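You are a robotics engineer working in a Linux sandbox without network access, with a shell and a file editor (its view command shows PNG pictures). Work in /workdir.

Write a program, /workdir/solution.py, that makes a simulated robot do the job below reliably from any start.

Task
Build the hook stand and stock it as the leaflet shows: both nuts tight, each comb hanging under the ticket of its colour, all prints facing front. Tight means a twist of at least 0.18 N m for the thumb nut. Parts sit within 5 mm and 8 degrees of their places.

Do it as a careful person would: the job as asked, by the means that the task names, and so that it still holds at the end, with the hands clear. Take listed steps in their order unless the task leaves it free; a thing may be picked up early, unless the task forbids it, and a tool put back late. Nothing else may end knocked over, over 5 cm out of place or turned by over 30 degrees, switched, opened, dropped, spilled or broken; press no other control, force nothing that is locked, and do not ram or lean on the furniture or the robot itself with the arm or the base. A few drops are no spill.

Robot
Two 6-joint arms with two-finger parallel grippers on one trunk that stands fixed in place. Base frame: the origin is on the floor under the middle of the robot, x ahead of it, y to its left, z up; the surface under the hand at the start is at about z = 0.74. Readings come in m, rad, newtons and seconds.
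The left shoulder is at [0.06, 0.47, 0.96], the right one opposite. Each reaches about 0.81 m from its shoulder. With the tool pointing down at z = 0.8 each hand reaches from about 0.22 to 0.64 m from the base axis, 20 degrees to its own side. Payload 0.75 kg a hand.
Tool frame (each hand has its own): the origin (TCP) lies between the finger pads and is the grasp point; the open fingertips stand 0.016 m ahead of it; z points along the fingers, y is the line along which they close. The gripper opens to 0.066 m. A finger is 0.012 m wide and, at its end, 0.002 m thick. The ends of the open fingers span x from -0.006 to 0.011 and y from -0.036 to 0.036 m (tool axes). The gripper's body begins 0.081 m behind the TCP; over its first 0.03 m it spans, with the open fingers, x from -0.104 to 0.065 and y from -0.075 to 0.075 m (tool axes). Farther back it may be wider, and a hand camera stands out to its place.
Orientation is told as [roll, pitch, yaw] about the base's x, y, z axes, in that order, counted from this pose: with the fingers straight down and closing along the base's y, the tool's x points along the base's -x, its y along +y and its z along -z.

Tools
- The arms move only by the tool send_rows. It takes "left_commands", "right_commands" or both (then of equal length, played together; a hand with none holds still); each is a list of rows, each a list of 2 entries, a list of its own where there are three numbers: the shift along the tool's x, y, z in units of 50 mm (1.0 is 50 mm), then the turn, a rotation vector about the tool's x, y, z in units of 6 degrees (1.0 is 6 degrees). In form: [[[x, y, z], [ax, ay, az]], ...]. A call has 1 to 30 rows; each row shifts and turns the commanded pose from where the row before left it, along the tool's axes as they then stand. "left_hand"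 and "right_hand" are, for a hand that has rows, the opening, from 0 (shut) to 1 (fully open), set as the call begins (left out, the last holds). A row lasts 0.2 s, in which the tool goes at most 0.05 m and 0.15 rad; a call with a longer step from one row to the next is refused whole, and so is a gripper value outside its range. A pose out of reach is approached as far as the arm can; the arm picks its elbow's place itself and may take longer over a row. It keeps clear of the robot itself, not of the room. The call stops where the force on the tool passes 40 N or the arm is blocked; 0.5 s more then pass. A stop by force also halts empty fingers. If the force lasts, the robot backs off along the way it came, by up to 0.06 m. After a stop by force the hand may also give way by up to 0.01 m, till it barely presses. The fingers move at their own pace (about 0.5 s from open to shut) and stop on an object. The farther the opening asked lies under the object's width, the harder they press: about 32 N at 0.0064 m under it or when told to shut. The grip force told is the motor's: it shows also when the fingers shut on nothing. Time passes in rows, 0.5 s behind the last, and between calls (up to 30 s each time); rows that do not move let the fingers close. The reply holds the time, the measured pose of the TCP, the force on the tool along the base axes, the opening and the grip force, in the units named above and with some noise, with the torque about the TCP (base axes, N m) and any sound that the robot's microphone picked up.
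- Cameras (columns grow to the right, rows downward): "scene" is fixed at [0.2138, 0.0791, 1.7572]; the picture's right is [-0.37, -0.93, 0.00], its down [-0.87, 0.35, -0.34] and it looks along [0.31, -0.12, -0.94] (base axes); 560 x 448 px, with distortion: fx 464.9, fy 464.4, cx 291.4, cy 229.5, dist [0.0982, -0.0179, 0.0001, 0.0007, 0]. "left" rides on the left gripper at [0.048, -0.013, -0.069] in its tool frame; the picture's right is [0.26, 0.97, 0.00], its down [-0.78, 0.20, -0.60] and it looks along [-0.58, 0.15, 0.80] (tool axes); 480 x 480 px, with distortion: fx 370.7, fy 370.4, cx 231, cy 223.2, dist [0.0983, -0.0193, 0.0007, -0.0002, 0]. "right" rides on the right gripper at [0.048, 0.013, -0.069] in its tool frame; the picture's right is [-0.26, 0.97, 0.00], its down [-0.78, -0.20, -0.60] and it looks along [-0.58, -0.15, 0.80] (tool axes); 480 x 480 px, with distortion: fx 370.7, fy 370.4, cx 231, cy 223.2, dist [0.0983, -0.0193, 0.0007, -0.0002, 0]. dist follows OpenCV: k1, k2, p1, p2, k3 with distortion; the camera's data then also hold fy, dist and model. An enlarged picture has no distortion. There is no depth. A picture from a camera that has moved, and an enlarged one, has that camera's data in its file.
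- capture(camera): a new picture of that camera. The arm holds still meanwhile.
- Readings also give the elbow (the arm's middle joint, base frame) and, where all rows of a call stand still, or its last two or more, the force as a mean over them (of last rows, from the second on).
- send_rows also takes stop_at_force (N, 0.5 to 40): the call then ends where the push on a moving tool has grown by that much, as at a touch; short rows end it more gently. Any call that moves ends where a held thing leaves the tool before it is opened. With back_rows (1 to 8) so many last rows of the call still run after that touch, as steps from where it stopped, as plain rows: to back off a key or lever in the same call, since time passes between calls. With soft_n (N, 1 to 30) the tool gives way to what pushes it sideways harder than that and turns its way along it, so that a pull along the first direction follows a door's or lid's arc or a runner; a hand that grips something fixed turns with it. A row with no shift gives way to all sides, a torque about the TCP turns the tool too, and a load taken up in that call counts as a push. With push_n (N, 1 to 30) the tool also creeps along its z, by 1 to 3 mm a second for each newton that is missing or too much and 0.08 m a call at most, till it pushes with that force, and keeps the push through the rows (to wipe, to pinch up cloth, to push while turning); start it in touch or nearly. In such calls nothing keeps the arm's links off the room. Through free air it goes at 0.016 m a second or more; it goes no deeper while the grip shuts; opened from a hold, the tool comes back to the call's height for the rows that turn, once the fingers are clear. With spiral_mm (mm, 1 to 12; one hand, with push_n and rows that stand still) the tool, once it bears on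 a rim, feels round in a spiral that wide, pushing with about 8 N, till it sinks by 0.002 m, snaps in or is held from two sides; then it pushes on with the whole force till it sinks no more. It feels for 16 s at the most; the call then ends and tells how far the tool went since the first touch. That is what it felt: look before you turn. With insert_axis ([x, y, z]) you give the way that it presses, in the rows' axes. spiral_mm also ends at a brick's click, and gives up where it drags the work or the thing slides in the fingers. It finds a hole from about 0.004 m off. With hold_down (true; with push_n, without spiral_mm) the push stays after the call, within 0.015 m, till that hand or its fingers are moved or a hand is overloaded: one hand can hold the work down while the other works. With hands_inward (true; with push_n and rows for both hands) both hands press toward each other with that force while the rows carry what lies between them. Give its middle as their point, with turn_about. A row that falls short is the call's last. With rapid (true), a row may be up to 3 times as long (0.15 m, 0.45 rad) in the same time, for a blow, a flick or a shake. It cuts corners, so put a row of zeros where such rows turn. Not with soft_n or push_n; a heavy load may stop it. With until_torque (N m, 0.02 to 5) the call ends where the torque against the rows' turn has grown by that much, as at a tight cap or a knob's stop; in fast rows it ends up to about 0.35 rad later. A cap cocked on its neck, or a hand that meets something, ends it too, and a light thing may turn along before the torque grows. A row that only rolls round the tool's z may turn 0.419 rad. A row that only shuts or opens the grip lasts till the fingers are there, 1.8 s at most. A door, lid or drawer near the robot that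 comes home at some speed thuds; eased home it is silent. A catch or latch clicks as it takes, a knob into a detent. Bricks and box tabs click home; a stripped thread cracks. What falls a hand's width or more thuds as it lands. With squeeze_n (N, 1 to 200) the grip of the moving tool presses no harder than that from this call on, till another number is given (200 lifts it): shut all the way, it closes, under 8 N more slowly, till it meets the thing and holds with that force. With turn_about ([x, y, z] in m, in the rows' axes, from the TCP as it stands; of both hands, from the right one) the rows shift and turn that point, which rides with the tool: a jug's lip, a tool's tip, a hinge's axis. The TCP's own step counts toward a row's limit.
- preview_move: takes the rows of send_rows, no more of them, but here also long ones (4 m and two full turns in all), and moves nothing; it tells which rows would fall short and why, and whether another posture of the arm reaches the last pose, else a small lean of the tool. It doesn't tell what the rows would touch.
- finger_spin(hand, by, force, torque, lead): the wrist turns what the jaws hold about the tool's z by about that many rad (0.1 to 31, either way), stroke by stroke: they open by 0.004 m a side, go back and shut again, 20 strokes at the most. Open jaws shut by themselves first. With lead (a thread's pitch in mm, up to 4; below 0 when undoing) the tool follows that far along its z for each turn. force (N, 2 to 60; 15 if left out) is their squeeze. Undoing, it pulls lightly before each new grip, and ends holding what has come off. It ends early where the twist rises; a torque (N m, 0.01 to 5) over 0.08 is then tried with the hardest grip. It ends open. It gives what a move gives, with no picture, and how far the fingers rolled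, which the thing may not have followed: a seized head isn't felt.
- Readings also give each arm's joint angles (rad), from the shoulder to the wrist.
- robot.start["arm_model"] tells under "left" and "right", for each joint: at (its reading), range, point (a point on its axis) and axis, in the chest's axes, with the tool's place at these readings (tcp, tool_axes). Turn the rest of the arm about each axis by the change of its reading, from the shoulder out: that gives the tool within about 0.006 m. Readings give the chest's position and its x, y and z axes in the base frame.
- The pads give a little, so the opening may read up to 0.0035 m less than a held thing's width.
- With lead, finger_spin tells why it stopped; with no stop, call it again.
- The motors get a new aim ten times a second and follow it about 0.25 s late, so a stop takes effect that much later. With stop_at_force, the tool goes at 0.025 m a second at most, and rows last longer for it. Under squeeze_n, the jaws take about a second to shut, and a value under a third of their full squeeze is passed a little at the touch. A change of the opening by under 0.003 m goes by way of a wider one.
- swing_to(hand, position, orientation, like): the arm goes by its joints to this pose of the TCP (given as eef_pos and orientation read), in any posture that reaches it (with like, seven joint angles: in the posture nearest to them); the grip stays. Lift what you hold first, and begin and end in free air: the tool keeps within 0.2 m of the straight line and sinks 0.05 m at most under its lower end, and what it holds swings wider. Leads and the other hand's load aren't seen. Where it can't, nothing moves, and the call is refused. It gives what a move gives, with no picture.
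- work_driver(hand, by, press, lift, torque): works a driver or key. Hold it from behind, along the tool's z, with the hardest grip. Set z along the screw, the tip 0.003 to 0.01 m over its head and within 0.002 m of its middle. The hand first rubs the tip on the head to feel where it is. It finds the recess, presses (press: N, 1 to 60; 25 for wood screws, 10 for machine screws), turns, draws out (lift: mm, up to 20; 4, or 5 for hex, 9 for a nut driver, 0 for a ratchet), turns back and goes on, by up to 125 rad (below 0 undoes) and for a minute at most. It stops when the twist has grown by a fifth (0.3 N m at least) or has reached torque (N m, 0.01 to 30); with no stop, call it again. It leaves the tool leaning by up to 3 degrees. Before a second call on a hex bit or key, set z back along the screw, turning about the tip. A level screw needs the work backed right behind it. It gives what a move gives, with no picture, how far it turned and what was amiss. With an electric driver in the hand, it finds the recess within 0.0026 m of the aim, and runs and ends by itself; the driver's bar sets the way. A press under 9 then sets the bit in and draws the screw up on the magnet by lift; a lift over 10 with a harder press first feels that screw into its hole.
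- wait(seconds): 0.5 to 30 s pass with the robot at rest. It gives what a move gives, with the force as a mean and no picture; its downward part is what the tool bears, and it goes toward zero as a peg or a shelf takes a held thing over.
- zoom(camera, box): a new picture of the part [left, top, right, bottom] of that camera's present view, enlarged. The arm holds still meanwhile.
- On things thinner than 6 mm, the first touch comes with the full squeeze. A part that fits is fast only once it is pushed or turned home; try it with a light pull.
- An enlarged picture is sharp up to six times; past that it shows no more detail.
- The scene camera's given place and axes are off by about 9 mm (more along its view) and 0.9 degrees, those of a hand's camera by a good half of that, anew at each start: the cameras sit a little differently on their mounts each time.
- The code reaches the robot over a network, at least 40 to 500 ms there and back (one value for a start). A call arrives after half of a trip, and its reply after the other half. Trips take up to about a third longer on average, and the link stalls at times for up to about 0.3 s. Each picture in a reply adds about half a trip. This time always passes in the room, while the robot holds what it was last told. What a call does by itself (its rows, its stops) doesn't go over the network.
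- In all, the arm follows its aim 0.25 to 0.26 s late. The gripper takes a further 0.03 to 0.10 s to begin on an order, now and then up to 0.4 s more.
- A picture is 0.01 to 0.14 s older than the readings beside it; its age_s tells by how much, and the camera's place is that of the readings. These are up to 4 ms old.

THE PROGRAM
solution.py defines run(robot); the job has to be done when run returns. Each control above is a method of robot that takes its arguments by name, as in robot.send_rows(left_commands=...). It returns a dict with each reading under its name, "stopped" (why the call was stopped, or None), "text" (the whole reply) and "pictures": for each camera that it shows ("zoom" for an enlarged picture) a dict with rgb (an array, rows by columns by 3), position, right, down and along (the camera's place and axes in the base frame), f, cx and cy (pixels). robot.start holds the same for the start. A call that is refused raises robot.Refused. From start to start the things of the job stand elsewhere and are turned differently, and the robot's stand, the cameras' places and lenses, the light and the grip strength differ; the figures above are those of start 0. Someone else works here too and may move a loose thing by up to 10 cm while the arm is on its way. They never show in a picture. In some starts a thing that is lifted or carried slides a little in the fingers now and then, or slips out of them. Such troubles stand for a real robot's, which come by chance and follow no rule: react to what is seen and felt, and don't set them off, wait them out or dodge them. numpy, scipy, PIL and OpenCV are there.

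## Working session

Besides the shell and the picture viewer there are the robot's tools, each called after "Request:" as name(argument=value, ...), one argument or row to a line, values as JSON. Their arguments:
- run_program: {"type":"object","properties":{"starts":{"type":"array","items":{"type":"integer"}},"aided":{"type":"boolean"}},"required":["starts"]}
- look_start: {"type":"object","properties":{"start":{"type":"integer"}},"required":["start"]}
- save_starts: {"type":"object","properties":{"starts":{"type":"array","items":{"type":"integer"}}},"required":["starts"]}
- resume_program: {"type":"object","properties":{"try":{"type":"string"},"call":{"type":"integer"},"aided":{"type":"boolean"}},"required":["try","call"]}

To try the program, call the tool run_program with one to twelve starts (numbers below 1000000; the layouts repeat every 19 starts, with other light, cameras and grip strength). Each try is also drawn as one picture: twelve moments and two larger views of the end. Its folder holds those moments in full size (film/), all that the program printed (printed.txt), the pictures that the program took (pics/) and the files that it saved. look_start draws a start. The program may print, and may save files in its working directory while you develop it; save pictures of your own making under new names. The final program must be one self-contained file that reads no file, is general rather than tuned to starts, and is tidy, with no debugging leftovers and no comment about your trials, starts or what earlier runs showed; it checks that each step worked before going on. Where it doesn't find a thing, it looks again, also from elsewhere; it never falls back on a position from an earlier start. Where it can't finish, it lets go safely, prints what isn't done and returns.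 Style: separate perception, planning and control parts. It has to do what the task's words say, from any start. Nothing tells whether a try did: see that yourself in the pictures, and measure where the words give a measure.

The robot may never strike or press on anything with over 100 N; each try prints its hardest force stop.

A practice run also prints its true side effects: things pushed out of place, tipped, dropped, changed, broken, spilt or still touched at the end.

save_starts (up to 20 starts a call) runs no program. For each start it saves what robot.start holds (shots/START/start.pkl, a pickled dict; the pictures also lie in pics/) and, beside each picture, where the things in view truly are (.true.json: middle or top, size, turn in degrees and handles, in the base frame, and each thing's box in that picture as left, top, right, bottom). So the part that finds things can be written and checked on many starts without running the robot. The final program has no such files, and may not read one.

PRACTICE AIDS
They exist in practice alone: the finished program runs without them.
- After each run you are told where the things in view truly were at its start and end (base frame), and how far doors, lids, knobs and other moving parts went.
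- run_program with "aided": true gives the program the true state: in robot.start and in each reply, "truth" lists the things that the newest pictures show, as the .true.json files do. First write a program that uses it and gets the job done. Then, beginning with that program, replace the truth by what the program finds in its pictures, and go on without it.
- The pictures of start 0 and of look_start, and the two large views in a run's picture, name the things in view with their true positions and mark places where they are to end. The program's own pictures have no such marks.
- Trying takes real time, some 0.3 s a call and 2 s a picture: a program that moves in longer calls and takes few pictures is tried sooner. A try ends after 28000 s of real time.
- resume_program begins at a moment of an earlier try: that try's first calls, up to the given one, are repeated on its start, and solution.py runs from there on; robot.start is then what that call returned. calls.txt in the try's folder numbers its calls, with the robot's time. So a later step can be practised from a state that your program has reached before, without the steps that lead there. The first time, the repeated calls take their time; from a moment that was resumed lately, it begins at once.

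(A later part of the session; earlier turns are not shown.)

```bash
cd /workdir && cat src/d_eyes.py src/h_job.py
```

```text
# ======================================================================================
# Perception: keeping the world up to date with the robot's cameras
# ======================================================================================

class Eyes:
    """Takes pictures and measures from them where the kit, its parts and the hands are."""
    SEEN, SURE, CERTAIN, FIELD = 0.4, 0.55, 0.7, 0.13

    def __init__(self, robot, world, arms):
        self.robot, self.world, self.arms = robot, world, arms
        pictures = robot.start["pictures"]
        self.scene_camera = Frame("scene camera", camera_pose(pictures["scene"]))
        self.lenses = {arm: View(pictures[arm.side], arm.camera) for arm in arms}
        self.lenses[None] = View(pictures["scene"], self.scene_camera)

    def scenery(self):
        return self.world.things() + [frame for arm in self.arms for frame in arm.body]

    def take(self, arm, reply):
        picture = next(iter(reply["pictures"].values()))
        if arm:
            arm.read_picture(picture)
        return View(picture, self.lenses[arm].camera)

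    def capture(self, arm=None):
        """A whole picture of a hand's camera, or of the scene camera."""
        return self.take(arm, self.robot.capture(camera=arm.side if arm else "scene"))

    def box(self, arm, point, field):
        """The part of a camera's picture that shows a field of this width round a point."""
        lens = self.lenses[arm]
        depth = max(apply(inv(lens.camera.world), point)[2], 0.02)
        half = np.clip(field / depth * lens.focal[0] / lens.size[1], 1 / 6, 1) * lens.size / 2
        middle = np.clip(lens.project(point), half, lens.size - half)
        return np.concatenate([middle - half, middle + half])

    def zooms(self, arm, points, field):
        """Enlarged pictures that together show those of the points which the camera can see."""
        views = []
        for point in points:
            if self.lenses[arm].shows(point) and not any(view.shows(point, 60) for view in views):
                box = np.round(self.box(arm, point, field)).astype(int).tolist()
                views.append(self.take(arm, self.robot.zoom(camera=arm.side if arm else "scene", box=box)))
        return views

    def foreseen(self, arm, points):
        """Views, without pictures, like those that enlarging these points would give."""
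        lens, views = self.lenses[arm], []
        for point in points:
            if lens.shows(point) and not any(view.shows(point, 60) for view in views):
                box, view = self.box(arm, point, self.FIELD), copy.copy(lens)
                times = lens.size[0] / (box[2] - box[0])
                view.focal, view.centre = lens.focal * times, (lens.centre - box[:2]) * times
                view.field = lens.flats(box.reshape(2, 2))
                views.append(view)
        return views

    def doubt_of(self, part, scale=1.0):
        """How far a part may be from where it was last known: in the fingers, in a place, or lying loose."""
        spin = np.array([0, 0, 15 * (part.kind == "nut")])
        if part.place is None:
            turn = spin + (1.2, 2.0 * scale, 1.2)
            return doubt(np.multiply((1.5, 0.5, 1.5), scale), turn, inv(part.local) @ pose(PINCH))
        if part.place.depth:
            sway = np.array([0.8, 0.8, 0]) * (part.kind == "bar")
            return doubt((sway + 0.7) * scale, spin + 1.5 * scale, pose(part.tips.mean(0)))
        level = inv(part.world) @ pose(apply(part.world, part.shape.balance))
        shift = 2.5 * scale
        turn = spin[2] or shift * MM / part.shape.radius / DEG
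        if tilt_of(part.world) < 3 * DEG:
            return doubt((shift, shift, 0.2), (0.1, 0.1, turn), level)
        return doubt((shift, shift, 2.5), (5, 5, 1.5 * turn), level)

    def measure(self, views, focus=(), scale=1.0):
        """Fits the hands that took these views and the parts in focus to all that stands firm."""
        world = self.world
        arms = [arm for arm in self.arms if any(view.camera is arm.camera for view in views)]
        firm = [part for part in world.known() if part.place and (part.place.depth or part is world.base)]
        firm = [part for part in firm if any(Fit.in_sight(view, part) for view in views)]
        loose = [part for part in focus if part not in firm or scale > 1]
        free = {part: self.doubt_of(part, 0.4 if part is world.base else 1.0) for part in firm}
        free.update({arm.hand: arm.calibration.uncertainty(arm.joints) for arm in arms})
        free.update({part: self.doubt_of(part, scale) for part in loose})
        if not free:
            raise Trouble("nothing known is in sight")
        order = [world.base] * (world.base in firm and world.base not in loose) + [arm.hand for arm in arms]
        order += [part for part in focus[::-1] if part in free and part not in order]
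        before = {frame: frame.local for frame in free}
        fit = fit_in_turn(views, world.mats + list(dict.fromkeys(firm + loose)), self.scenery(), free, order)
        fit.seen = {part: fit.support(part) for part in {*focus, *firm}}
        for arm in arms:
            self.learn(arm, fit, [view for view in views if view.camera is arm.camera])
        for part in fit.seen:
            if not (part in focus or part is world.base) or not self.convinces(part, fit.seen[part]):
                part.local = before[part]
            world.settle(part)
        return fit

    def convinces(self, part, support):
        """A part that is felt between the fingers need not be seen as well as others."""
        return support >= (self.SEEN if part.place else 0.25)

    def learn(self, arm, fit, views):
        support = max(fit.support(view=view) for view in views)
        if support > 0.3:
            sure = fit.spread(arm.hand, self.world.table, np.zeros(3)) < Calibration.NOISE * 1.5
            arm.calibration.learn(arm.joints, arm.hand.world, support > 0.45 and sure.all())
        arm.place_frames()

    def sight(self, views, part, others=()):
        """Measures a part, more widely if it does not quite fit where it should be; tells whether it was seen."""
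        start = part.local
        support = self.measure(views, [part, *others]).seen[part]
        if support < self.SURE:
            near, part.local = part.local, start
            wide = self.measure(views, [part], 3.5).seen[part]
            if wide < support + 0.06:
                part.local = near
            else:
                support = wide
        return self.convinces(part, support)

    def calibrate(self, arm, looks):
        """Finds the camera's place on the hand from the open fingers, then the arm's errors from each look."""
        views = [view for view, _ in looks]
        fit = Fit(views, arm.fingers, arm.fingers, {arm.camera: doubt(3.3, 0.4)}).solve()
        now, supports = arm.joints, []
        for view, arm.joints in looks:
            arm.place_frames()
            supports.append(self.measure([view]).support(view=view))
        arm.joints = now
        arm.place_frames()
        return fit.support() > 0.3 and np.median(supports) > 0.45

    def find_kit(self):
        """Finds the two grey mats on the wooden table, and sets the scene camera right by them."""
        view, world, cell = self.capture(), self.world, 5 * MM
        ground = np.stack(np.meshgrid(np.arange(0, 1.1, cell), np.arange(-0.9, 0.9, cell), TABLE_HEIGHT), -1)[:, :, 0]
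        colours = view.sample(view.project(ground))
        warmth = tones(colours).imag + 0.35 * np.log(colours.mean(-1) + 12)
        around = np.stack(np.meshgrid(np.arange(-0.17, 0.27, cell), np.arange(-0.5, 0.5, cell)), -1)
        best = []
        for yaw in range(-12, 13, 3):
            x, y = np.moveaxis(around @ about_z(yaw * DEG)[:2, :2] / MM, -1, 0)
            outside = np.min([np.max([MAT_X[0] - x, x - MAT_X[1], low - y, y - high], 0) for low, high in MATS_Y], 0)
            pattern = (outside > 0) * (outside < 30) * 2.0 - (outside <= 0)
            scores = cv2.matchTemplate(np.float32(warmth), np.float32(pattern), cv2.TM_CCOEFF)
            _, score, _, (column, row) = cv2.minMaxLoc(scores)
            best.append((score, pose(ground[row, column] - [*around[0, 0], 0], about_z(yaw * DEG))))
        world.table.local = max(best, key=lambda entry: entry[0])[1]
        for kind in KINDS:
            for part, place in zip(world.of_kind(kind), world.holders(kind)):
                world.put(part, place)
        subjects = world.things()[1:]
        free = {world.table: doubt((8, 8, 0.01), (0.01, 0.01, 1.5)), self.scene_camera: doubt((6, 6, 9), 0.7)}
        if Fit([view], subjects, self.scenery(), free).solve().support() < self.SEEN:
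            raise Trouble("the kit's mats were not found")
        views = self.overview()
        Fit(views, subjects, self.scenery(), {self.scene_camera: doubt(4, 0.3)}).solve()
        return views

    def overview(self):
        """Enlarged pictures of the whole work place."""
        spots = apply(self.world.table.world, np.array([(40, 330, 20), (40, -10, 0), (30, -340, 20)]) * MM)
        return [view for spot in spots for view in self.zooms(None, [spot], 0.52)]

    def colour_shares(self, views, part, colours):
        """For each colour, how many pixels of the part's place show it, and how many pixels that place has."""
        pixels = []
        for view in views:
            rows, columns = np.nonzero(cv2.erode(silhouette(view, [(part.shape, part.world)]), np.ones((3, 3))))
            spots = np.column_stack([columns, rows])[::1 + len(rows) // 300]
            if len(spots):
                (own, paint), (scene, _) = (Caster(view.camera.world, things).cast(view.flats(spots))
                                            for things in ([part], self.scenery()))
                spots = spots[(own < 8) & (own < scene + MM) & (likeness(paint, part.shape.colour) > 0)]
                pixels.append(view.image[spots[:, 1], spots[:, 0]] * colour_gain(view, self.scenery()))
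        pixels = np.vstack([np.zeros((0, 3)), *pixels])
        return np.array([(likeness(pixels, colour) > 0).sum() for colour in colours]), len(pixels)

    def check_holders(self, views):
        """Sorts out which colour stands in which holder, and which holders are empty."""
        world = self.world
        for kind in ("comb", "ticket"):
            parts = world.of_kind(kind)
            places = [part.place for part in parts]
            counts = [self.colour_shares(views, part, COLOURS.values()) for part in parts]
            shares = np.array([count / (total + 10) for count, total in counts])
            order = max(itertools.permutations(range(len(parts))), key=lambda row: shares[row, range(len(row))].sum())
            for part, index in zip(parts, order):
                world.put(part, places[index])
        for part in world.known():
            if self.absent(views, part):
                world.lose(part)

    def absent(self, views, part):
        """Whether these views should show a part at its place and do not."""
        fit = Fit(views, [part], self.scenery(), {part: self.doubt_of(part)}).solve()
        absent = fit.count() > 10 and fit.support() < self.SEEN
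        if absent or part.place.depth:
            fit.restore(fit.priors)
        return absent

    def search(self, views, part):
        """Looks for a part wherever it may sit or lie in these views; tells how well the best find fits them."""
        world, found = self.world, [(0.0, None, None)]
        world.lose(part)
        maps = [self.evidence(view, part) for view in views]

        def candidates():
            yield [place.rest or place for place in world.vacancies(part.kind)]
            for lies in [part.lies[:1]] if part is world.base else [part.lies[:1], part.lies[1:]]:
                yield [world.spot(T) for view, evidence in zip(views, maps)
                       for T in sightings(view, evidence, part.shape, lies, world.ground)]

        for places in candidates():
            for place in places:
                world.put(part, place)
                found.append((self.likelihood(views, part), place, part.world))
            world.lose(part)
            if part.kind != "hook" and max(entry[0] for entry in found) > self.CERTAIN:
                break
        score, place, T = max(found, key=lambda entry: entry[0])
        if score:
            world.put(part, place if place.depth else world.spot(T), T)
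        return score

    def likelihood(self, views, part):
        """Fits a part to the views near its place; tells from 0 to 1 how well its edges and its colour show there."""
        fit = Fit(views, [part], self.scenery(), {part: self.doubt_of(part, 2.0)}).solve()
        if fit.count() <= 10 or fit.support() < self.SEEN:
            return 0.0
        (count,), total = self.colour_shares(views, part, [part.shape.colour])
        return fit.support() * min(1.0, 0.5 + count / total) if count > 0.2 * total else 0.0

    def locate(self, views, part):
        """Searches these views of the scene camera, and enlarges what could be the part if they leave doubt."""
        score = self.search(views, part)
        if score > self.CERTAIN or part.shape.radius > 0.1:
            return score
        self.world.lose(part)
        spots = [view.on_level(blob, TABLE_HEIGHT + 10 * MM) for group in itertools.zip_longest(
            *([(view, blob) for blob in blobs(view, self.evidence(view, part), part.shape)] for view in views))
            for view, blob in filter(None, group)]
        return self.search(views + self.zooms(None, spots[:4], max(3.5 * part.shape.radius, self.FIELD)), part)

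    def evidence(self, view, part):
        """Where the picture has the part's colour on the table without a known thing to account for it."""
        world = self.world
        evidence = likeness(view.image * colour_gain(view, self.scenery()), part.shape.colour)
        known = [thing for thing in self.scenery() if thing is not world.table and thing not in world.mats]
        alike = [thing for thing in known if likeness(thing.shape.colour, part.shape.colour) > 0]
        hidden = silhouette(view, [(thing.shape, thing.world) for thing in known]) > 0
        evidence[hidden] = np.maximum(evidence[hidden], -0.15)
        evidence[cv2.dilate(silhouette(view, [(thing.shape, thing.world) for thing in alike]), np.ones((5, 5))) > 0] = -0.3
        pixels = np.stack(np.meshgrid(*map(np.arange, view.size)), -1)
        x, y, _ = np.moveaxis(apply(inv(world.table.world), view.on_level(pixels, TABLE_HEIGHT + 10 * MM)) / MM, -1, 0)
        evidence[(x < TABLE_FRONT - 10) | (x > 265) | (y < TABLE_END - 5) | (y > 530)] = -0.3
        return np.float32(evidence)


# ======================================================================================
# The job
# ======================================================================================

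class Job:
    """Goes through the leaflet's steps. After a mishap it frees the hands, looks round and carries on from there."""
    MOST_STEPS, MOST_MISHAPS_IN_A_ROW = 110, 9

    def __init__(self, robot):
        self.world, self.arms = World(), [Arm(robot, side) for side in ("left", "right")]
        self.eyes = Eyes(robot, self.world, self.arms)
        self.planner = Planner(self.world, self.arms, self.eyes)
        self.hands = Hands(self.world, self.arms, self.eyes, self.planner)
        self.mishaps = Trouble, robot.Refused
        self.move, self.doubted, self.in_a_row = None, set(), 0
        self.surveyed, self.uncalibrated, self.inspected = False, list(self.arms), False

    def survey(self):
        world, eyes = self.world, self.eyes
        for arm in self.arms:
            arm.follow([self.planner.parking(arm)], width=arm.FULL_WIDTH)
        views = eyes.find_kit()
        eyes.check_holders(views)
        for part in world.parts:
            if not part.parent and eyes.search(views, part) < eyes.SURE:
                self.doubted.add(part)
        self.surveyed = True

    def calibrate(self, arm):
        looks = []
        for T in self.planner.inspections(arm):
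            self.hands.travel(arm, T, arm.FULL_WIDTH)
            looks.append((self.eyes.capture(arm), arm.joints))
        seen = self.eyes.calibrate(arm, looks)
        self.hands.park(arm)
        if not seen:
            raise Trouble(f"the {arm.side} hand's camera does not see the kit")
        self.uncalibrated.remove(arm)

    def look_round(self):
        """Checks the base, the loose parts and the doubted ones with the hands away, and looks for what is lost."""
        world, eyes = self.world, self.eyes
        self.hands.park()
        views = eyes.overview()
        for part in world.known():
            if part in world.known() and (part in self.doubted or not part.place.depth) and eyes.absent(views, part):
                world.lose(part)
        for part in world.parts:
            if not part.parent and eyes.search(views, part) < eyes.SURE:
                self.look_closer(part)
                views = eyes.overview()
        self.doubted = set()

    def look_closer(self, part):
        """Looks for a part with the hands' cameras: first where it may have been glimpsed, then all over."""
        world, eyes = self.world, self.eyes
        glimpse = part.parent and part.place.turned(part.local)
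        for arm, point in self.planner.rounds(glimpse and apply(part.world, part.shape.middle)):
            T = self.planner.overlook(arm, point)
            if T is not None:
                self.hands.travel(arm, T, arm.FULL_WIDTH)
                view = eyes.capture(arm)
                world.lose(part)
                eyes.measure([view])
                if eyes.search([view], part) > eyes.SURE:
                    break
                world.lose(part)
        if glimpse and not part.parent:
            world.put(part, glimpse)
        self.hands.park()

    def clear_way(self, way):
        """Puts aside the loose parts that lie where the base has to pass; the long bar has first choice of a spot."""
        world, planner = self.world, self.planner
        swept, stand = Blocks([(world.base.shape, T, 10) for T in way]), world.finished(way[-1])

        def stow(part, gone=()):
            if not part.parent or all(Blocks.of([part]).clearance(zone, MM) > 0 for zone in planner.reserved):
                return None
            built = [done for done in stand.parts if world.STEPS.index(done.kind) < world.STEPS.index(part.kind)]
            further_left = sum(other.world[1, 3] > part.world[1, 3] for other in world.of_kind(part.kind))
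            move = planner.stow(part, stand.targets(part.kind)[further_left], built, gone)
            if not move:
                raise Trouble(f"the {part.name} cannot be put out of the base's way")
            return move

        (bar,), small = world.of_kind("bar"), world.of_kind("nut") + world.of_kind("hook")
        planner.reserved = [swept]
        foreseen = stow(bar, [part for part in small if part.place and not part.place.depth])
        for part in small + [bar]:
            kept = [Blocks([(bar.shape, foreseen.place.pose(), 20)])] if foreseen and part is not bar else []
            planner.reserved = [swept] + kept
            move = stow(part)
            if move:
                return move
        planner.reserved = []
        return None

    def move_base(self):
        world, planner, eyes = self.world, self.planner, self.eyes
        move = self.clear_way(planner.base_way())
        if move:
            return self.carry(move)
        moves, way = planner.slide(planner.base_way())
        self.move = moves[0]
        self.hands.slide(moves, way)
        views = eyes.zooms(None, [world.base.world[:3, 3]], 0.45) + [eyes.capture(move.arm) for move in moves]
        if eyes.measure(views, [world.base], 3.0).seen[world.base] < eyes.SEEN:
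            raise Missing(world.base)

    def carry(self, move):
        self.move = move
        self.hands.carry(move)
        self.inspected = False

    def open_places(self):
        """The leaflet's places that are not yet properly filled, in order, each with the parts that may fill it."""
        world = self.world
        for kind in world.STEPS[1:]:
            places = world.targets(kind)[::-1 if kind in ("upright", "ticket") else 1]
            homes = [place and world.home(place, kind) for place in places]
            for i, place in enumerate(places):
                if not homes[i]:
                    sitting = [place and world.sitting(place, kind) for place in places]
                    taken = sitting if kind == "nut" else homes[:i]
                    parts = [part for part in world.of_kind(kind) if part not in taken]
                    parts = [sitting[i]] if sitting[i] else parts
                    yield kind, place, {part: 1.5 * (part in homes) for part in parts
                                        if part.parent and place and part.colour == place.colour}

    def fill(self, kind, place, parts):
        moves = [move._replace(cost=move.cost + extra) for part, extra in parts.items()
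                 if (move := self.planner.route(part, place))]
        if not moves:
            self.doubted.update(parts)
            raise Trouble(f"no {kind} can be brought to its place")
        self.carry(min(moves, key=lambda move: move.cost))

    def inspect(self):
        """Looks the finished stand over; what no longer sits well has to be done again."""
        self.doubted = set(self.world.parts)
        self.look_round()
        self.inspected = True

    def advance(self):
        """Does the next thing that is to be done; tells whether there was one."""
        world, planner = self.world, self.planner
        self.hands.disengage(self.move)
        if not self.surveyed:
            self.survey()
        elif self.uncalibrated:
            self.calibrate(self.uncalibrated[0])
        elif self.move and self.move.arm.held:
            self.move = planner.unloading(self.move, self.in_a_row < 2)
            self.hands.deliver(self.move)
        elif self.doubted:
            self.look_round()
        elif not world.base.parent:
            raise Missing(world.base)
        elif not world.load(world.base) and not self.hands.near(world.base.world, planner.base_goal()):
            self.move_base()
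            self.in_a_row = 0
        elif opening := next(self.open_places(), None):
            self.fill(*opening)
            self.in_a_row = 0
        elif not self.inspected:
            self.inspect()
        else:
            return False
        return True

    def note(self, mishap):
        print(f"Mishap: {mishap}.")
        self.in_a_row += 1
        if not isinstance(mishap, Moved):
            self.doubted.update([self.world.base, getattr(mishap, "part", self.world.base)])
            if self.move:
                self.doubted.update(link for link in [self.move.part, *self.move.place.parent.chain()]
                                    if link in self.world.parts)
                self.planner.failed.append(self.move)

    def work(self):
        for _ in range(self.MOST_STEPS):
            try:
                if not self.advance():
                    return
            except self.mishaps as mishap:
                self.note(mishap)
                if self.in_a_row > self.MOST_MISHAPS_IN_A_ROW:
                    return

    def leave(self):
        """Puts down what is still held, takes the hands away and tells what is not done."""
        steps = [lambda: self.hands.disengage(self.move)]
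        if self.move and self.move.arm.held:
            steps.append(lambda: self.move.arm.held and self.hands.deliver(self.planner.unloading(self.move, False)))
        for step in steps + [lambda arm=arm: self.hands.park(arm) for arm in self.arms]:
            try:
                step()
            except self.mishaps as mishap:
                print(f"Mishap: {mishap}.")
        missing = [kind for kind, _, _ in self.open_places()]
        print("Not in place: " + ", ".join(missing) + "." if missing else "The stand is built and stocked.")


def run(robot):
    job = Job(robot)
    try:
        job.work()
    finally:
        job.leave()
```

```bash
cd /workdir && cat src/e_plan.py
```

```text
# ======================================================================================
# Planning: grasps, routes for the parts, paths for the arms, places to watch from
# ======================================================================================

STANDOFF, LOOK_WIDTH = 45 * MM, 56 * MM

Grasps = namedtuple("Grasps", "poses widths costs")
# A part goes from where it is to a place: the hand's pose on the part, and how wide the jaws open at either end.
Move = namedtuple("Move", "cost part arm grasp width place openings")


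def back(distance):
    return pose((0, 0, -distance))


class Blocks:
    """Shapes at their places as six-sided blocks, each with the room that it wants round it."""

    def __init__(self, items):
        self.corners = np.concatenate([apply(T, shape.hulls) for shape, T, _ in items])
        self.normals = np.concatenate([shape.hull_normals @ T[:3, :3].T for shape, T, _ in items])
        self.room = np.concatenate([np.full(len(shape.hulls), room * MM) for shape, _, room in items])
        self.low, self.high = self.corners.min(1), self.corners.max(1)

    @classmethod
    def of(cls, frames):
        return cls([(frame.shape, frame.world, 0) for frame in frames])

    def clearance(self, other, far=12 * MM):
        """The least gap to other blocks beyond the room wanted, or far if it is more than that."""
        room = self.room[:, None] + other.room
        rough = np.maximum(self.low[:, None] - other.high, other.low - self.high[:, None]).max(2)
        i, j = np.nonzero(rough - room < far)
        if not len(i):
            return far
        own, their = self.normals[i], other.normals[j]
        skew = unit(cross(own[:, :3, None], their[:, None, :3]).reshape(-1, 9, 3) + 1e-9)
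        axes = np.concatenate([own, their, skew], 1).transpose(0, 2, 1)
        own, their = self.corners[i] @ axes, other.corners[j] @ axes
        gaps = np.maximum(own.min(1) - their.max(1), their.min(1) - own.max(1)).max(1)
        return min(far, (np.maximum(gaps, rough[i, j]) - room[i, j]).min())


class Planner:
    """Chooses how things are to be done; it moves nothing."""
    RELAY_COST, CONTENT = 2.5, 4.5

    def __init__(self, world, arms, eyes):
        self.world, self.arms, self.eyes = world, arms, eyes
        self.grasp_sets, self.reserved, self.failed = {}, [], []

    def other(self, arm):
        return self.arms[1 - self.arms.index(arm)]

    def obstacles(self, *without, also=()):
        world = self.world
        things = [thing for thing in world.things() if set(without).isdisjoint(thing.chain())]
        held = [arm.held for arm in self.arms if arm.hand not in also]
        return Blocks.of([thing for thing in things if thing not in held] + world.bounds + list(also))

    @staticmethod
    def gripper(arm, T, width, room=(6.0, 1.5)):
        fingers = [(finger.shape, T @ pose((0, sign * width / 2, 0)), room[1])
                   for finger, sign in zip(arm.fingers, (1, -1))]
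        return [(arm.hand.shape, T, room[0])] + fingers

    def body(self, arm, T, width, room=(6.0, 1.5)):
        limbs = arm.links.chain(arm.calibration.true_joints(T))
        root = arm.calibration.mounts()[0]
        return self.gripper(arm, T, width, room) + [(limb.shape, root @ P, 15) for limb, P in zip(arm.limbs, limbs)]

    def grasps(self, part):
        """All poses of a hand on a part in which it touches the part with the fingertips alone."""
        if part.kind not in self.grasp_sets:
            found, blocks = [], Blocks([(part.shape, np.eye(4), 0)])
            pinch = PINCH * (UP if part.kind == "nut" else 1)
            for site, flip, angle in itertools.product(KINDS[part.kind].sites, (1, -1), range(0, 360, 10)):
                across, along = site.axis * flip, rot(site.axis * angle * DEG) @ unit(site.axis * site.axis[2] - UP)
                rotation = np.column_stack([np.cross(across, along), across, along])
                T, width = pose(np.multiply(site.point, MM) - rotation @ pinch, rotation), site.width * MM
                trials = [(0, width + 2 * MM)] + [(d * MM, width + 10 * MM) for d in (0, 15, 30)]
                if all(Blocks(self.gripper(self.arms[0], T @ back(d), w, (5.0, 0.3))).clearance(blocks, MM) > 0
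                       for d, w in trials):
                    found.append((T, width, site.cost))
            self.grasp_sets[part.kind] = Grasps(*map(np.array, zip(*found)))
        return self.grasp_sets[part.kind]

    def misgivings(self, arm, part):
        """For each grasp, its own cost and what the failures of grasps like it add."""
        grasps = self.grasps(part)
        costs = grasps.costs.copy()
        for move in self.failed:
            if move.part is part and move.arm is arm:
                costs += 1.2 * (np.abs(grasps.poses - move.grasp).max((1, 2)) < 0.2)
        return costs

    def efforts(self, arm, part, place, grasps=None):
        """For each grasp, how awkward it is to hold the part at a place; infinite where the arm cannot."""
        grasps, seat = self.grasps(part).poses if grasps is None else grasps, place.pose()
        hands = seat @ grasps
        strain = arm.strain(np.stack([hands, hands @ back(STANDOFF), place.pose(place.length) @ grasps])).max(0)
        tilt = np.arccos(np.clip(-hands[:, 2, 2], -1, 1))
        lever = apply(seat, part.shape.balance) - hands[:, :3, 3] - hands[:, :3, :3] @ PINCH
        torque = np.abs((cross(lever, UP) * hands[:, :3, 1]).sum(1)) * KINDS[part.kind].weight / (30 * MM)
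        allowed = (strain < 1) & (tilt < 1.6)
        if part.kind == "nut" and place.depth:
            allowed &= (grasps[:, 2, 2] < -0.99) & (arm.calibration.true_joints(hands)[:, 5] < 0)
        return np.where(allowed, 2.5 * strain ** 2 + 0.4 * tilt ** 2 + torque, np.inf)

    def room(self, arm, part, place, grasp, width, obstacles, picking):
        """What the nearness of other things costs at one end of a move, and the best opening there."""
        hand = place.pose() @ grasp
        marks = np.union1d(place.marks[1:], [place.length / 2])
        least = min(Blocks(self.body(arm, place.pose(s) @ grasp, width)).clearance(obstacles) for s in marks)
        if picking:
            looking = Blocks(self.body(arm, hand @ back(STANDOFF), max(LOOK_WIDTH, width + 10 * MM), (10.0, 5.0)))
            least = min(least, looking.clearance(obstacles))
        options = [(np.inf, 0.0)]
        for extra, cost in ((18 * MM, 0.0), (10 * MM, 0.25)) if least > 0 else ():
            opening = min(width + extra, arm.FULL_WIDTH)
            gap = min(least, *(Blocks(self.body(arm, hand @ back(d * MM), opening)).clearance(obstacles)
                               for d in (0, 12, 28, 45)))
            if gap > 0:
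                options.append((cost + 1.5 * (1 - gap / (12 * MM)) ** 2, opening))
        return min(options)

    def choices(self, part, source, target):
        """Arms, grasps and turns that can take a part from one place to another, the easiest first."""
        found = []
        for arm in self.arms:
            first = self.efforts(arm, part, source) + self.misgivings(arm, part)
            for turn in part.turns if np.isfinite(first).any() else ():
                place = target.turned(target.seat @ turn)
                costs = first + self.efforts(arm, part, place)
                found += [(costs[index], arm, index, place) for index in np.nonzero(np.isfinite(costs))[0]]
        return sorted(found, key=lambda choice: choice[0])

    def move(self, part, source, target, obstacles):
        """The best move between two places, or None."""
        grasps, best, picks = self.grasps(part), None, {}
        for cost, arm, index, place in self.choices(part, source, target)[:150]:
            if best and cost > best.cost - 0.3:
                break
            grasp, width = grasps.poses[index], grasps.widths[index]
            if (arm, index) not in picks:
                picks[arm, index] = self.room(arm, part, source, grasp, width, obstacles, True)
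            pick_cost, pick_opening = picks[arm, index]
            if cost + pick_cost < (best.cost if best else np.inf):
                place_cost, place_opening = self.room(arm, part, place, grasp, width, obstacles, False)
                if cost + pick_cost + place_cost < (best.cost if best else np.inf):
                    best = Move(cost + pick_cost + place_cost, part, arm, grasp, width, place,
                                (pick_opening, place_opening))
        return best

    def source(self, part, obstacles):
        """The place that a part must be taken from, or None if it carries something or something lies over it."""
        source = part.place.turned(part.local)
        lifts = np.arange(source.depth + 8 * MM, source.length, 6 * MM)
        free = all(Blocks([(part.shape, source.pose(s), 0)]).clearance(obstacles, MM) > -MM for s in lifts)
        return source if free and not self.world.load(part) else None

    def route(self, part, target):
        """The first move on the best way of a part to a place, by way of another place if need be; or None."""
        obstacles = self.obstacles(part)
        source = self.source(part, obstacles)
        best = source and self.move(part, source, target, obstacles)
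        if source and not (best and best.cost < self.CONTENT):
            detour = self.detour(part, source, self.relays(part, target, obstacles), target, obstacles, obstacles)
            if detour and not (best and best.cost < detour.cost):
                return detour
        return best

    def relays(self, part, target, obstacles):
        """The places, other than its target, in which a part can wait."""
        places = [place for place in self.world.vacancies(part.kind) if part.kind != "nut"
                  and gap_between(place.pose(), target.pose())[0] > 0.01
                  and (place.parent is not self.world.table or part.kind == "hook")]
        return places + (self.spots(part, obstacles) if part.kind not in FLAT else [])

    def unloading(self, move, again):
        """Where a part that is still held after a mishap goes: to its place again, to wait, or just down."""
        part, arm = move.part, move.arm
        obstacles, grasp = self.obstacles(part), inv(part.local)
        holders = [place for place in self.world.vacancies(part.kind) if place.parent is self.world.table]
        for places in ([move.place] * again, self.relays(part, move.place, obstacles), holders, self.spots(part, obstacles)):
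            places = [place.turned(place.seat @ turn) for place in places for turn in part.turns]
            efforts = np.array([self.efforts(arm, part, place, grasp[None])[0] for place in places])
            for k in np.argsort(efforts)[:min(30, np.isfinite(efforts).sum())]:
                cost, opening = self.room(arm, part, places[k], grasp, move.width, obstacles, False)
                if cost < np.inf:
                    return move._replace(grasp=grasp, place=places[k], openings=(opening, opening))
        raise Trouble(f"there is no place to put the {part.name} down")

    def detour(self, part, source, relays, target, obstacles, later):
        """The move to the best of these places from which the part can go on to the target."""
        extra = self.grasps(part).costs
        ends = [{arm: np.min([self.efforts(arm, part, end.turned(end.seat @ turn)) for turn in turns], 0) + extra
                 for arm in self.arms} for end, turns in ((source, part.turns[:1]), (target, part.turns))]
        ranked, best = [], None
        for relay in relays:
            there = {arm: np.min([self.efforts(arm, part, relay.turned(relay.seat @ turn)) for turn in part.turns], 0)
                     for arm in self.arms}
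            cost = sum(min((end[arm] + there[arm]).min() for arm in self.arms) for end in ends)
            ranked.append((cost + self.RELAY_COST + (not relay.depth) * KINDS[part.kind].weight, relay))
        for cost, relay in sorted(ranked, key=lambda entry: entry[0])[:25]:
            if cost == np.inf or (best and cost > best.cost - 1.0):
                break
            first = self.move(part, source, relay, obstacles)
            second = first and self.move(part, first.place, target, later)
            if second and not (best and best.cost < first.cost + second.cost + self.RELAY_COST):
                best = first._replace(cost=first.cost + second.cost + self.RELAY_COST)
        return best

    def spots(self, part, obstacles):
        """Free places on the table and the mats where a part can be set down."""
        world, found = self.world, []
        lies = [T for T in part.lies if tilt_of(T) < (0.01 if part.kind != "hook" else 1.6)]
        lies = lies if part.kind not in FLAT else [np.eye(4)]
        yaws, step = {"bar": ((0, 90), 35), "hook": (range(0, 360, 60), 95)}.get(part.kind, ((0,), 45))
        across = [*range(-5, 470, step), *range(-5 - step, -440, -step), -458, 470]
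        for x, y, yaw, lie in itertools.product(range(-136, 130, step), across, yaws, lies):
            T = world.table.world @ at(x, y, 0, yaw) @ lie
            corners = apply(T, part.shape.bounds)
            middle = corners.mean(0)
            corners += unit(corners - middle) * 10 * MM
            grounds = [world.ground(corner) for corner in corners]
            kit = apply(inv(world.table.world), corners) / MM
            if np.ptp(grounds) < MM and kit[:, 0].min() > TABLE_FRONT and kit[:, 1].min() > TABLE_END:
                T = shifted(T, UP * (grounds[0] - TABLE_HEIGHT))
                blocks = Blocks([(part.shape, shifted(T, UP * 15 * MM), 14)])
                if all(blocks.clearance(others, MM) > 0 for others in [obstacles, *self.reserved]):
                    found.append(world.spot(T))
        return found

    def stow(self, part, target, built, gone=()):
        """The move to a spot that is not reserved; best to one from which it can go on once these parts are built."""
        obstacles = self.obstacles(part, *gone)
        source, spots = self.source(part, obstacles), self.spots(part, obstacles)
        if not source:
            return None
        best = self.detour(part, source, spots, target, obstacles, self.obstacles(part, self.world.base, *gone, also=built))
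        if not best:
            spots.sort(key=lambda spot: min([choice[0] for choice in self.choices(part, source, spot)], default=np.inf))
            best = next(filter(None, (self.move(part, source, spot, obstacles) for spot in spots[:25])), None)
        return best

    def base_goal(self):
        """Where the stand faces the robot with all its places in reach of the hands."""
        x, y, _ = apply(inv(self.world.table.world), [0.38, 0.0, TABLE_HEIGHT]) / MM
        return self.world.table.world @ at(max(x, TABLE_FRONT + 80), np.clip(y, MATS_Y[1][1] + 186, MATS_Y[0][0] - 186))

    def base_way(self):
        """Poses that lead the base to its goal. A wide turn is made midway between the mats.

        Half a turn goes the way round in which the arm that has farther to reach ends up with the nearer end.
        """
        start, goal = self.world.base.world, self.base_goal()
        yaw, turn = yaw_of(start), wrap(yaw_of(goal) - yaw_of(start))
        stops = [(*start[:2, 3], yaw), (*goal[:2, 3], yaw + turn)]
        if abs(turn) > 25 * DEG:
            x, y, _ = apply(self.world.table.world, np.array([8, (MATS_Y[0][0] + MATS_Y[1][1]) / 2, 0]) * MM)
            if abs(turn) > 160 * DEG and turn * y < 0:
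                turn -= np.sign(turn) * 2 * np.pi
            stops[1:] = [(x, y, yaw), (x, y, yaw + turn), (*goal[:2, 3], yaw + turn)]
        way = stops[:1]
        for first, last in zip(stops, stops[1:]):
            change = np.subtract(last, first)
            count = round((np.linalg.norm(change[:2]) + 0.17 * abs(change[2])) / 0.015)
            way += [first + change * (k + 1) / count for k in range(count)]
        return np.array([pose((x, y, TABLE_HEIGHT), about_z(yaw)) for x, y, yaw in way])

    def coverage(self, arm, way):
        """For each grasp on the base, its cost and how many poses of a way the arm can follow with it."""
        base = self.world.base
        hands = way[:, None] @ self.grasps(base).poses
        strain = np.maximum(arm.strain(hands), arm.strain(hands @ back(STANDOFF)))
        jumps = np.abs(np.diff(arm.calibration.true_joints(hands), axis=0, prepend=np.nan)).max(2) > 0.6
        costs = 0.5 * self.efforts(arm, base, base.place.turned(base.local)) + self.grasps(base).costs
        return costs, np.cumprod((strain < 0.95) & ~jumps, 0).sum(0)

    def tow(self, arm, index, way, obstacles):
        """A hand's part in sliding the base, and the hand's blocks for as long as it has room on the way."""
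        base, bodies = self.world.base, []
        grasp, width = self.grasps(base).poses[index], self.grasps(base).widths[index]
        cost, opening = self.room(arm, base, base.place.turned(base.local), grasp, width, obstacles, True)
        for T in way if cost < np.inf else ():
            body = Blocks([item for d in (0, STANDOFF) for item in self.body(arm, T @ grasp @ back(d), opening, (10, 3))])
            if body.clearance(obstacles, MM) < 0:
                break
            bodies.append(body)
        return Move(cost, base, arm, grasp, width, base.place, (opening, opening)), bodies

    def slide(self, way):
        """The grips that take the heavy base farthest along a way, and the poses that they cover.

        The last grasp of each arm stands for none: one hand alone only draws the base nearer, by its middle.
        """
        obstacles, points = self.obstacles(self.world.base), self.grasps(self.world.base).poses[:, :2, 3]
        (left, left_counts), (right, right_counts) = (self.coverage(arm, way) for arm in self.arms)
        costs = np.full((len(points) + 1,) * 2, np.inf)
        costs[:-1, :-1] = (left[:, None] + right + 1.0 / (np.linalg.norm(points[:, None] - points, axis=2) + 0.01)
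                           + np.linalg.norm(points[:, None] + points, axis=2) / 0.12)
        costs[:-1, -1], costs[-1, :-1] = (cost + 16 + np.abs(points[:, 1]) / 0.02 for cost in (left, right))
        counts, tows = np.minimum.outer(np.append(left_counts, 5), np.append(right_counts, 5)), {}
        for _ in range(400):
            scores = np.where(counts >= min(3, len(way)), costs - 0.4 * counts, np.inf)
            pair = np.unravel_index(scores.argmin(), scores.shape)
            if scores[pair] == np.inf:
                break
            team, count = [(arm, k) for arm, k in zip(self.arms, pair) if k < len(points)], counts[pair]
            for arm, k in set(team) - set(tows):
                line = counts[k] if arm is self.arms[0] else counts[:, k]
                tows[arm, k] = self.tow(arm, k, way[:line.max()], obstacles)
                np.minimum(line, len(tows[arm, k][1]), out=line)
            if counts[pair] == count and len(team) == 2:
                apart = [a.clearance(b, MM) > 0 for a, b in zip(*(tows[member][1] for member in team))]
                counts[pair] = np.cumprod(apart).sum()
            if counts[pair] == count:
                return [tows[member][0] for member in team], way[:count]
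        raise Trouble("there is no way to slide the base")

    def posture(self, arm, joints, width):
        """An arm on its way, with what it holds."""
        upper, fore, T = arm.calibration.chain(joints)
        items = self.gripper(arm, T, width, (6.0, 3.0)) + [(limb.shape, P, 15) for limb, P in zip(arm.limbs, (upper, fore))]
        return Blocks(items + ([(arm.held.shape, T @ arm.held.local, 4)] if arm.held else []))

    def path(self, arm, goal, width):
        """Postures that lead to the goal with straight, free legs between them; or None."""
        obstacles, ends = self.obstacles(also=self.other(arm).body), [arm.joints, goal]
        tight = [min(self.posture(arm, end, width).clearance(obstacles) - MM, 0) for end in ends]
        if tight[1] < -5 * MM:
            return None
        nodes = ends + [via for end in ends for via in self.vias(arm, end)] + [self.parking(arm)]
        marks = [apply(arm.calibration.tool(end), PINCH) for end in ends]

        def free(a, b):
            shift, turn = gap_between(arm.links.tool(a), arm.links.tool(b))
            count = int((shift + 0.17 * turn + 0.1 * np.abs(b - a).max()) / (12 * MM)) + 2
            for share in sorted(np.linspace(0, 1, count), key=lambda share: (share * 7 + 0.5) % 1):
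                joints = a + (b - a) * share
                tip = apply(arm.calibration.tool(joints), PINCH)
                need = min(20 * MM, *(least + 0.3 * max(np.linalg.norm(tip - mark) - 15 * MM, 0)
                                      for least, mark in zip(tight, marks)))
                if self.posture(arm, joints, width).clearance(obstacles, 21 * MM) < need:
                    return False
            return True

        def length(a, b):
            return 0.3 + np.abs((b - a) * [2, 2, 1.5, 0.7, 0.7, 0.7]).max()

        done, queue = set(), [(0.0, 0.0, [0])]
        while queue:
            _, cost, trail = heapq.heappop(queue)
            if trail[-1] in done or (len(trail) > 1 and not free(nodes[trail[-2]], nodes[trail[-1]])):
                continue
            if trail[-1] == 1:
                return [nodes[k] for k in trail[1:]]
            done.add(trail[-1])
            for k in set(range(len(nodes))) - done:
                total = cost + length(nodes[trail[-1]], nodes[k])
                heapq.heappush(queue, (total + (k != 1) * length(nodes[k], goal), total, trail + [k]))
        return None

    @staticmethod
    def vias(arm, joints):
        """Postures above and behind a posture, with the hand turned the same way."""
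        T = arm.calibration.tool(joints)
        inward = unit((arm.links.shoulder - T[:3, 3] + T[:3, 2] * arm.links.hand) * [1, 1, 0])
        shifts = [UP * up + inward * pull for up, pull in ((0.04, 0.005), (0.09, 0.02), (0.15, 0.05), (0.24, 0.12))]
        shifts += [-T[:3, 2] * 0.06, [-0.06, 0, 0.02], inward * 0.12 + UP * 0.06]
        vias = [arm.calibration.joints_for(shifted(T, shift)) for shift in shifts]
        return [via for via in vias if arm.links.strain(via) < 1.3 and np.abs(via - joints).max() < 1.3]

    def parking(self, arm):
        """A folded posture in which the arm hides least of the table from the scene camera."""
        spots = np.array(list(itertools.product(np.arange(0.25, 0.7, 0.04), np.arange(-0.56, 0.57, 0.04), [0.76])))
        camera, options = self.eyes.scene_camera.world, []
        seen = apply(inv(camera), spots)
        for waist in (-0.3, 0.1, 0.5, 0.9, 1.3, 1.7):
            joints = np.array([arm.sign * waist, -0.6, 1.95, 0.0, 1.6, 0.0])
            body = [Frame("", T, None, frame.shape) for frame, T in zip(arm.body, arm.links.chain(joints))]
            hidden = (Caster(camera, body).cast(seen[:, :2] / seen[:, 2:])[0] < 8).sum()
            options.append((hidden + 3 * waist, joints))
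        return min(options, key=lambda option: option[0])[1]

    def viewpoints(self, arm, point, distances, heights):
        """Poses of a hand whose camera looks at a point: the easiest one for each place of the camera."""
        found = []
        for distance, height, bearing in itertools.product(distances, heights, range(0, 360, 20)):
            along = about_z(bearing * DEG) @ about_y(height * DEG) @ X
            right = unit(np.cross(along, UP))
            camera = pose(point - along * distance, np.column_stack([right, np.cross(along, right), along]))
            hands = np.array([camera @ at(yaw=roll) for roll in range(0, 360, 30)]) @ inv(arm.camera.local)
            strain = arm.strain(hands) + 0.1 * np.abs(arm.calibration.true_joints(hands) - arm.joints).max(1)
            found += [[hands[k] for k in np.argsort(strain)[:4] if strain[k] < 0.9]]
        return [hands for hands in found if hands]

    def inspections(self, arm):
        """Poses, well clear of all things, from which a hand's camera sees its own side of the kit in different ways."""
        obstacles, chosen = self.obstacles(also=self.other(arm).body), []
        for x, y in ((0, 290), (110, 280), (60, 120), (0, 210)):
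            point = apply(self.world.table.world, np.array([x, arm.sign * y, 20]) * MM)
            hands = [T for group in self.viewpoints(arm, point, (0.27,), (45, 65)) for T in group
                     if Blocks(self.body(arm, T, arm.FULL_WIDTH, (45.0, 45.0))).clearance(obstacles, MM) > 0]
            if hands:
                postures = arm.calibration.true_joints(np.array(hands))
                known = arm.calibration.true_joints(np.array([arm.hand.world, *chosen]))
                novelty = np.linalg.norm(postures[:, None] - known, axis=2).min(1)
                chosen.append(hands[np.argmin(np.abs(novelty - 1.3) + arm.links.strain(postures))])
        return chosen

    def rounds(self, first):
        """Arms and points of the table to look at in a search, beginning with this point if there is one."""
        points = apply(self.world.table.world, np.array(list(itertools.product((-80, 130), range(-400, 500, 200), [0]))) * MM)
        points = points[np.argsort(points[:, 1], kind="stable")]
        for point in ([] if first is None else [first]) + list(points):
            for arm in self.arms:
                if arm.sign * point[1] > -0.1:
                    yield arm, point

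    def overlook(self, arm, point):
        """A pose, well clear of all things, from which a hand's camera looks down at a point; or None."""
        obstacles = self.obstacles(also=self.other(arm).body)
        for height in (75, 55, 38):
            hands = [T for group in self.viewpoints(arm, point, (0.28,), (height,)) for T in group]
            for T in sorted(hands, key=arm.strain):
                if Blocks(self.body(arm, T, arm.FULL_WIDTH, (35.0, 35.0))).clearance(obstacles, MM) > 0:
                    return T
        return None

    def lookout(self, watcher, part, place, avoid=None):
        """Where the free hand best sees a held part at the mouth of a place; None if it may stay where it is."""
        worker, eyes = self.other(watcher), self.eyes
        hands = [place.pose(s) @ inv(part.local) for s in (0, place.length)]
        hands += [hands[0] @ back(STANDOFF)]
        busy = Blocks([item for T in hands for item in self.body(worker, T, 0.04, (12.0, 12.0))])
        obstacles, tips = self.obstacles(also=worker.body), apply(place.pose(place.depth), part.tips)
        free = {part: eyes.doubt_of(part), worker.hand: doubt(2, 0.3), watcher.hand: doubt(2, 0.3),
                place.parent: eyes.doubt_of(place.parent)}
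        subjects = [part, *(thing for thing in place.parent.chain() if thing is not self.world.table)]
        scenery = [thing for thing in eyes.scenery() if thing not in watcher.body]
        fit = Fit([eyes.lenses[worker], *eyes.foreseen(None, tips)], subjects, scenery, free, limit=80)
        known, now = np.eye(24) + 0.3 * fit.foresee(), watcher.hand.local

        def blur(T):
            watcher.hand.local = T
            fit.views = eyes.foreseen(watcher, tips)
            fit.normal = known + fit.foresee()
            watcher.hand.local = now
            return np.mean([np.linalg.norm(fit.spread(part, place.parent, tip)[:3] * [1, 1, 0.5]) for tip in part.tips])

        def clear(T):
            blocks = Blocks(self.body(watcher, T, watcher.FULL_WIDTH, (22.0, 22.0)))
            return blocks.clearance(obstacles, MM) > 0 and blocks.clearance(busy, MM) > 0

        options = [(0.8 * blur(now), None)] if clear(now) and avoid is None else []
        for hands in self.viewpoints(watcher, tips.mean(0), (0.2, 0.3), (12, 30, 50)):
            T = next(filter(clear, hands), None)
            if T is not None and (avoid is None or gap_between(T, avoid)[0] > 0.06):
                options.append((blur(T), T))
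        if not options:
            raise Trouble(f"there is no place from which to watch the {part.name}")
        return min(options, key=lambda option: option[0])[1]
```

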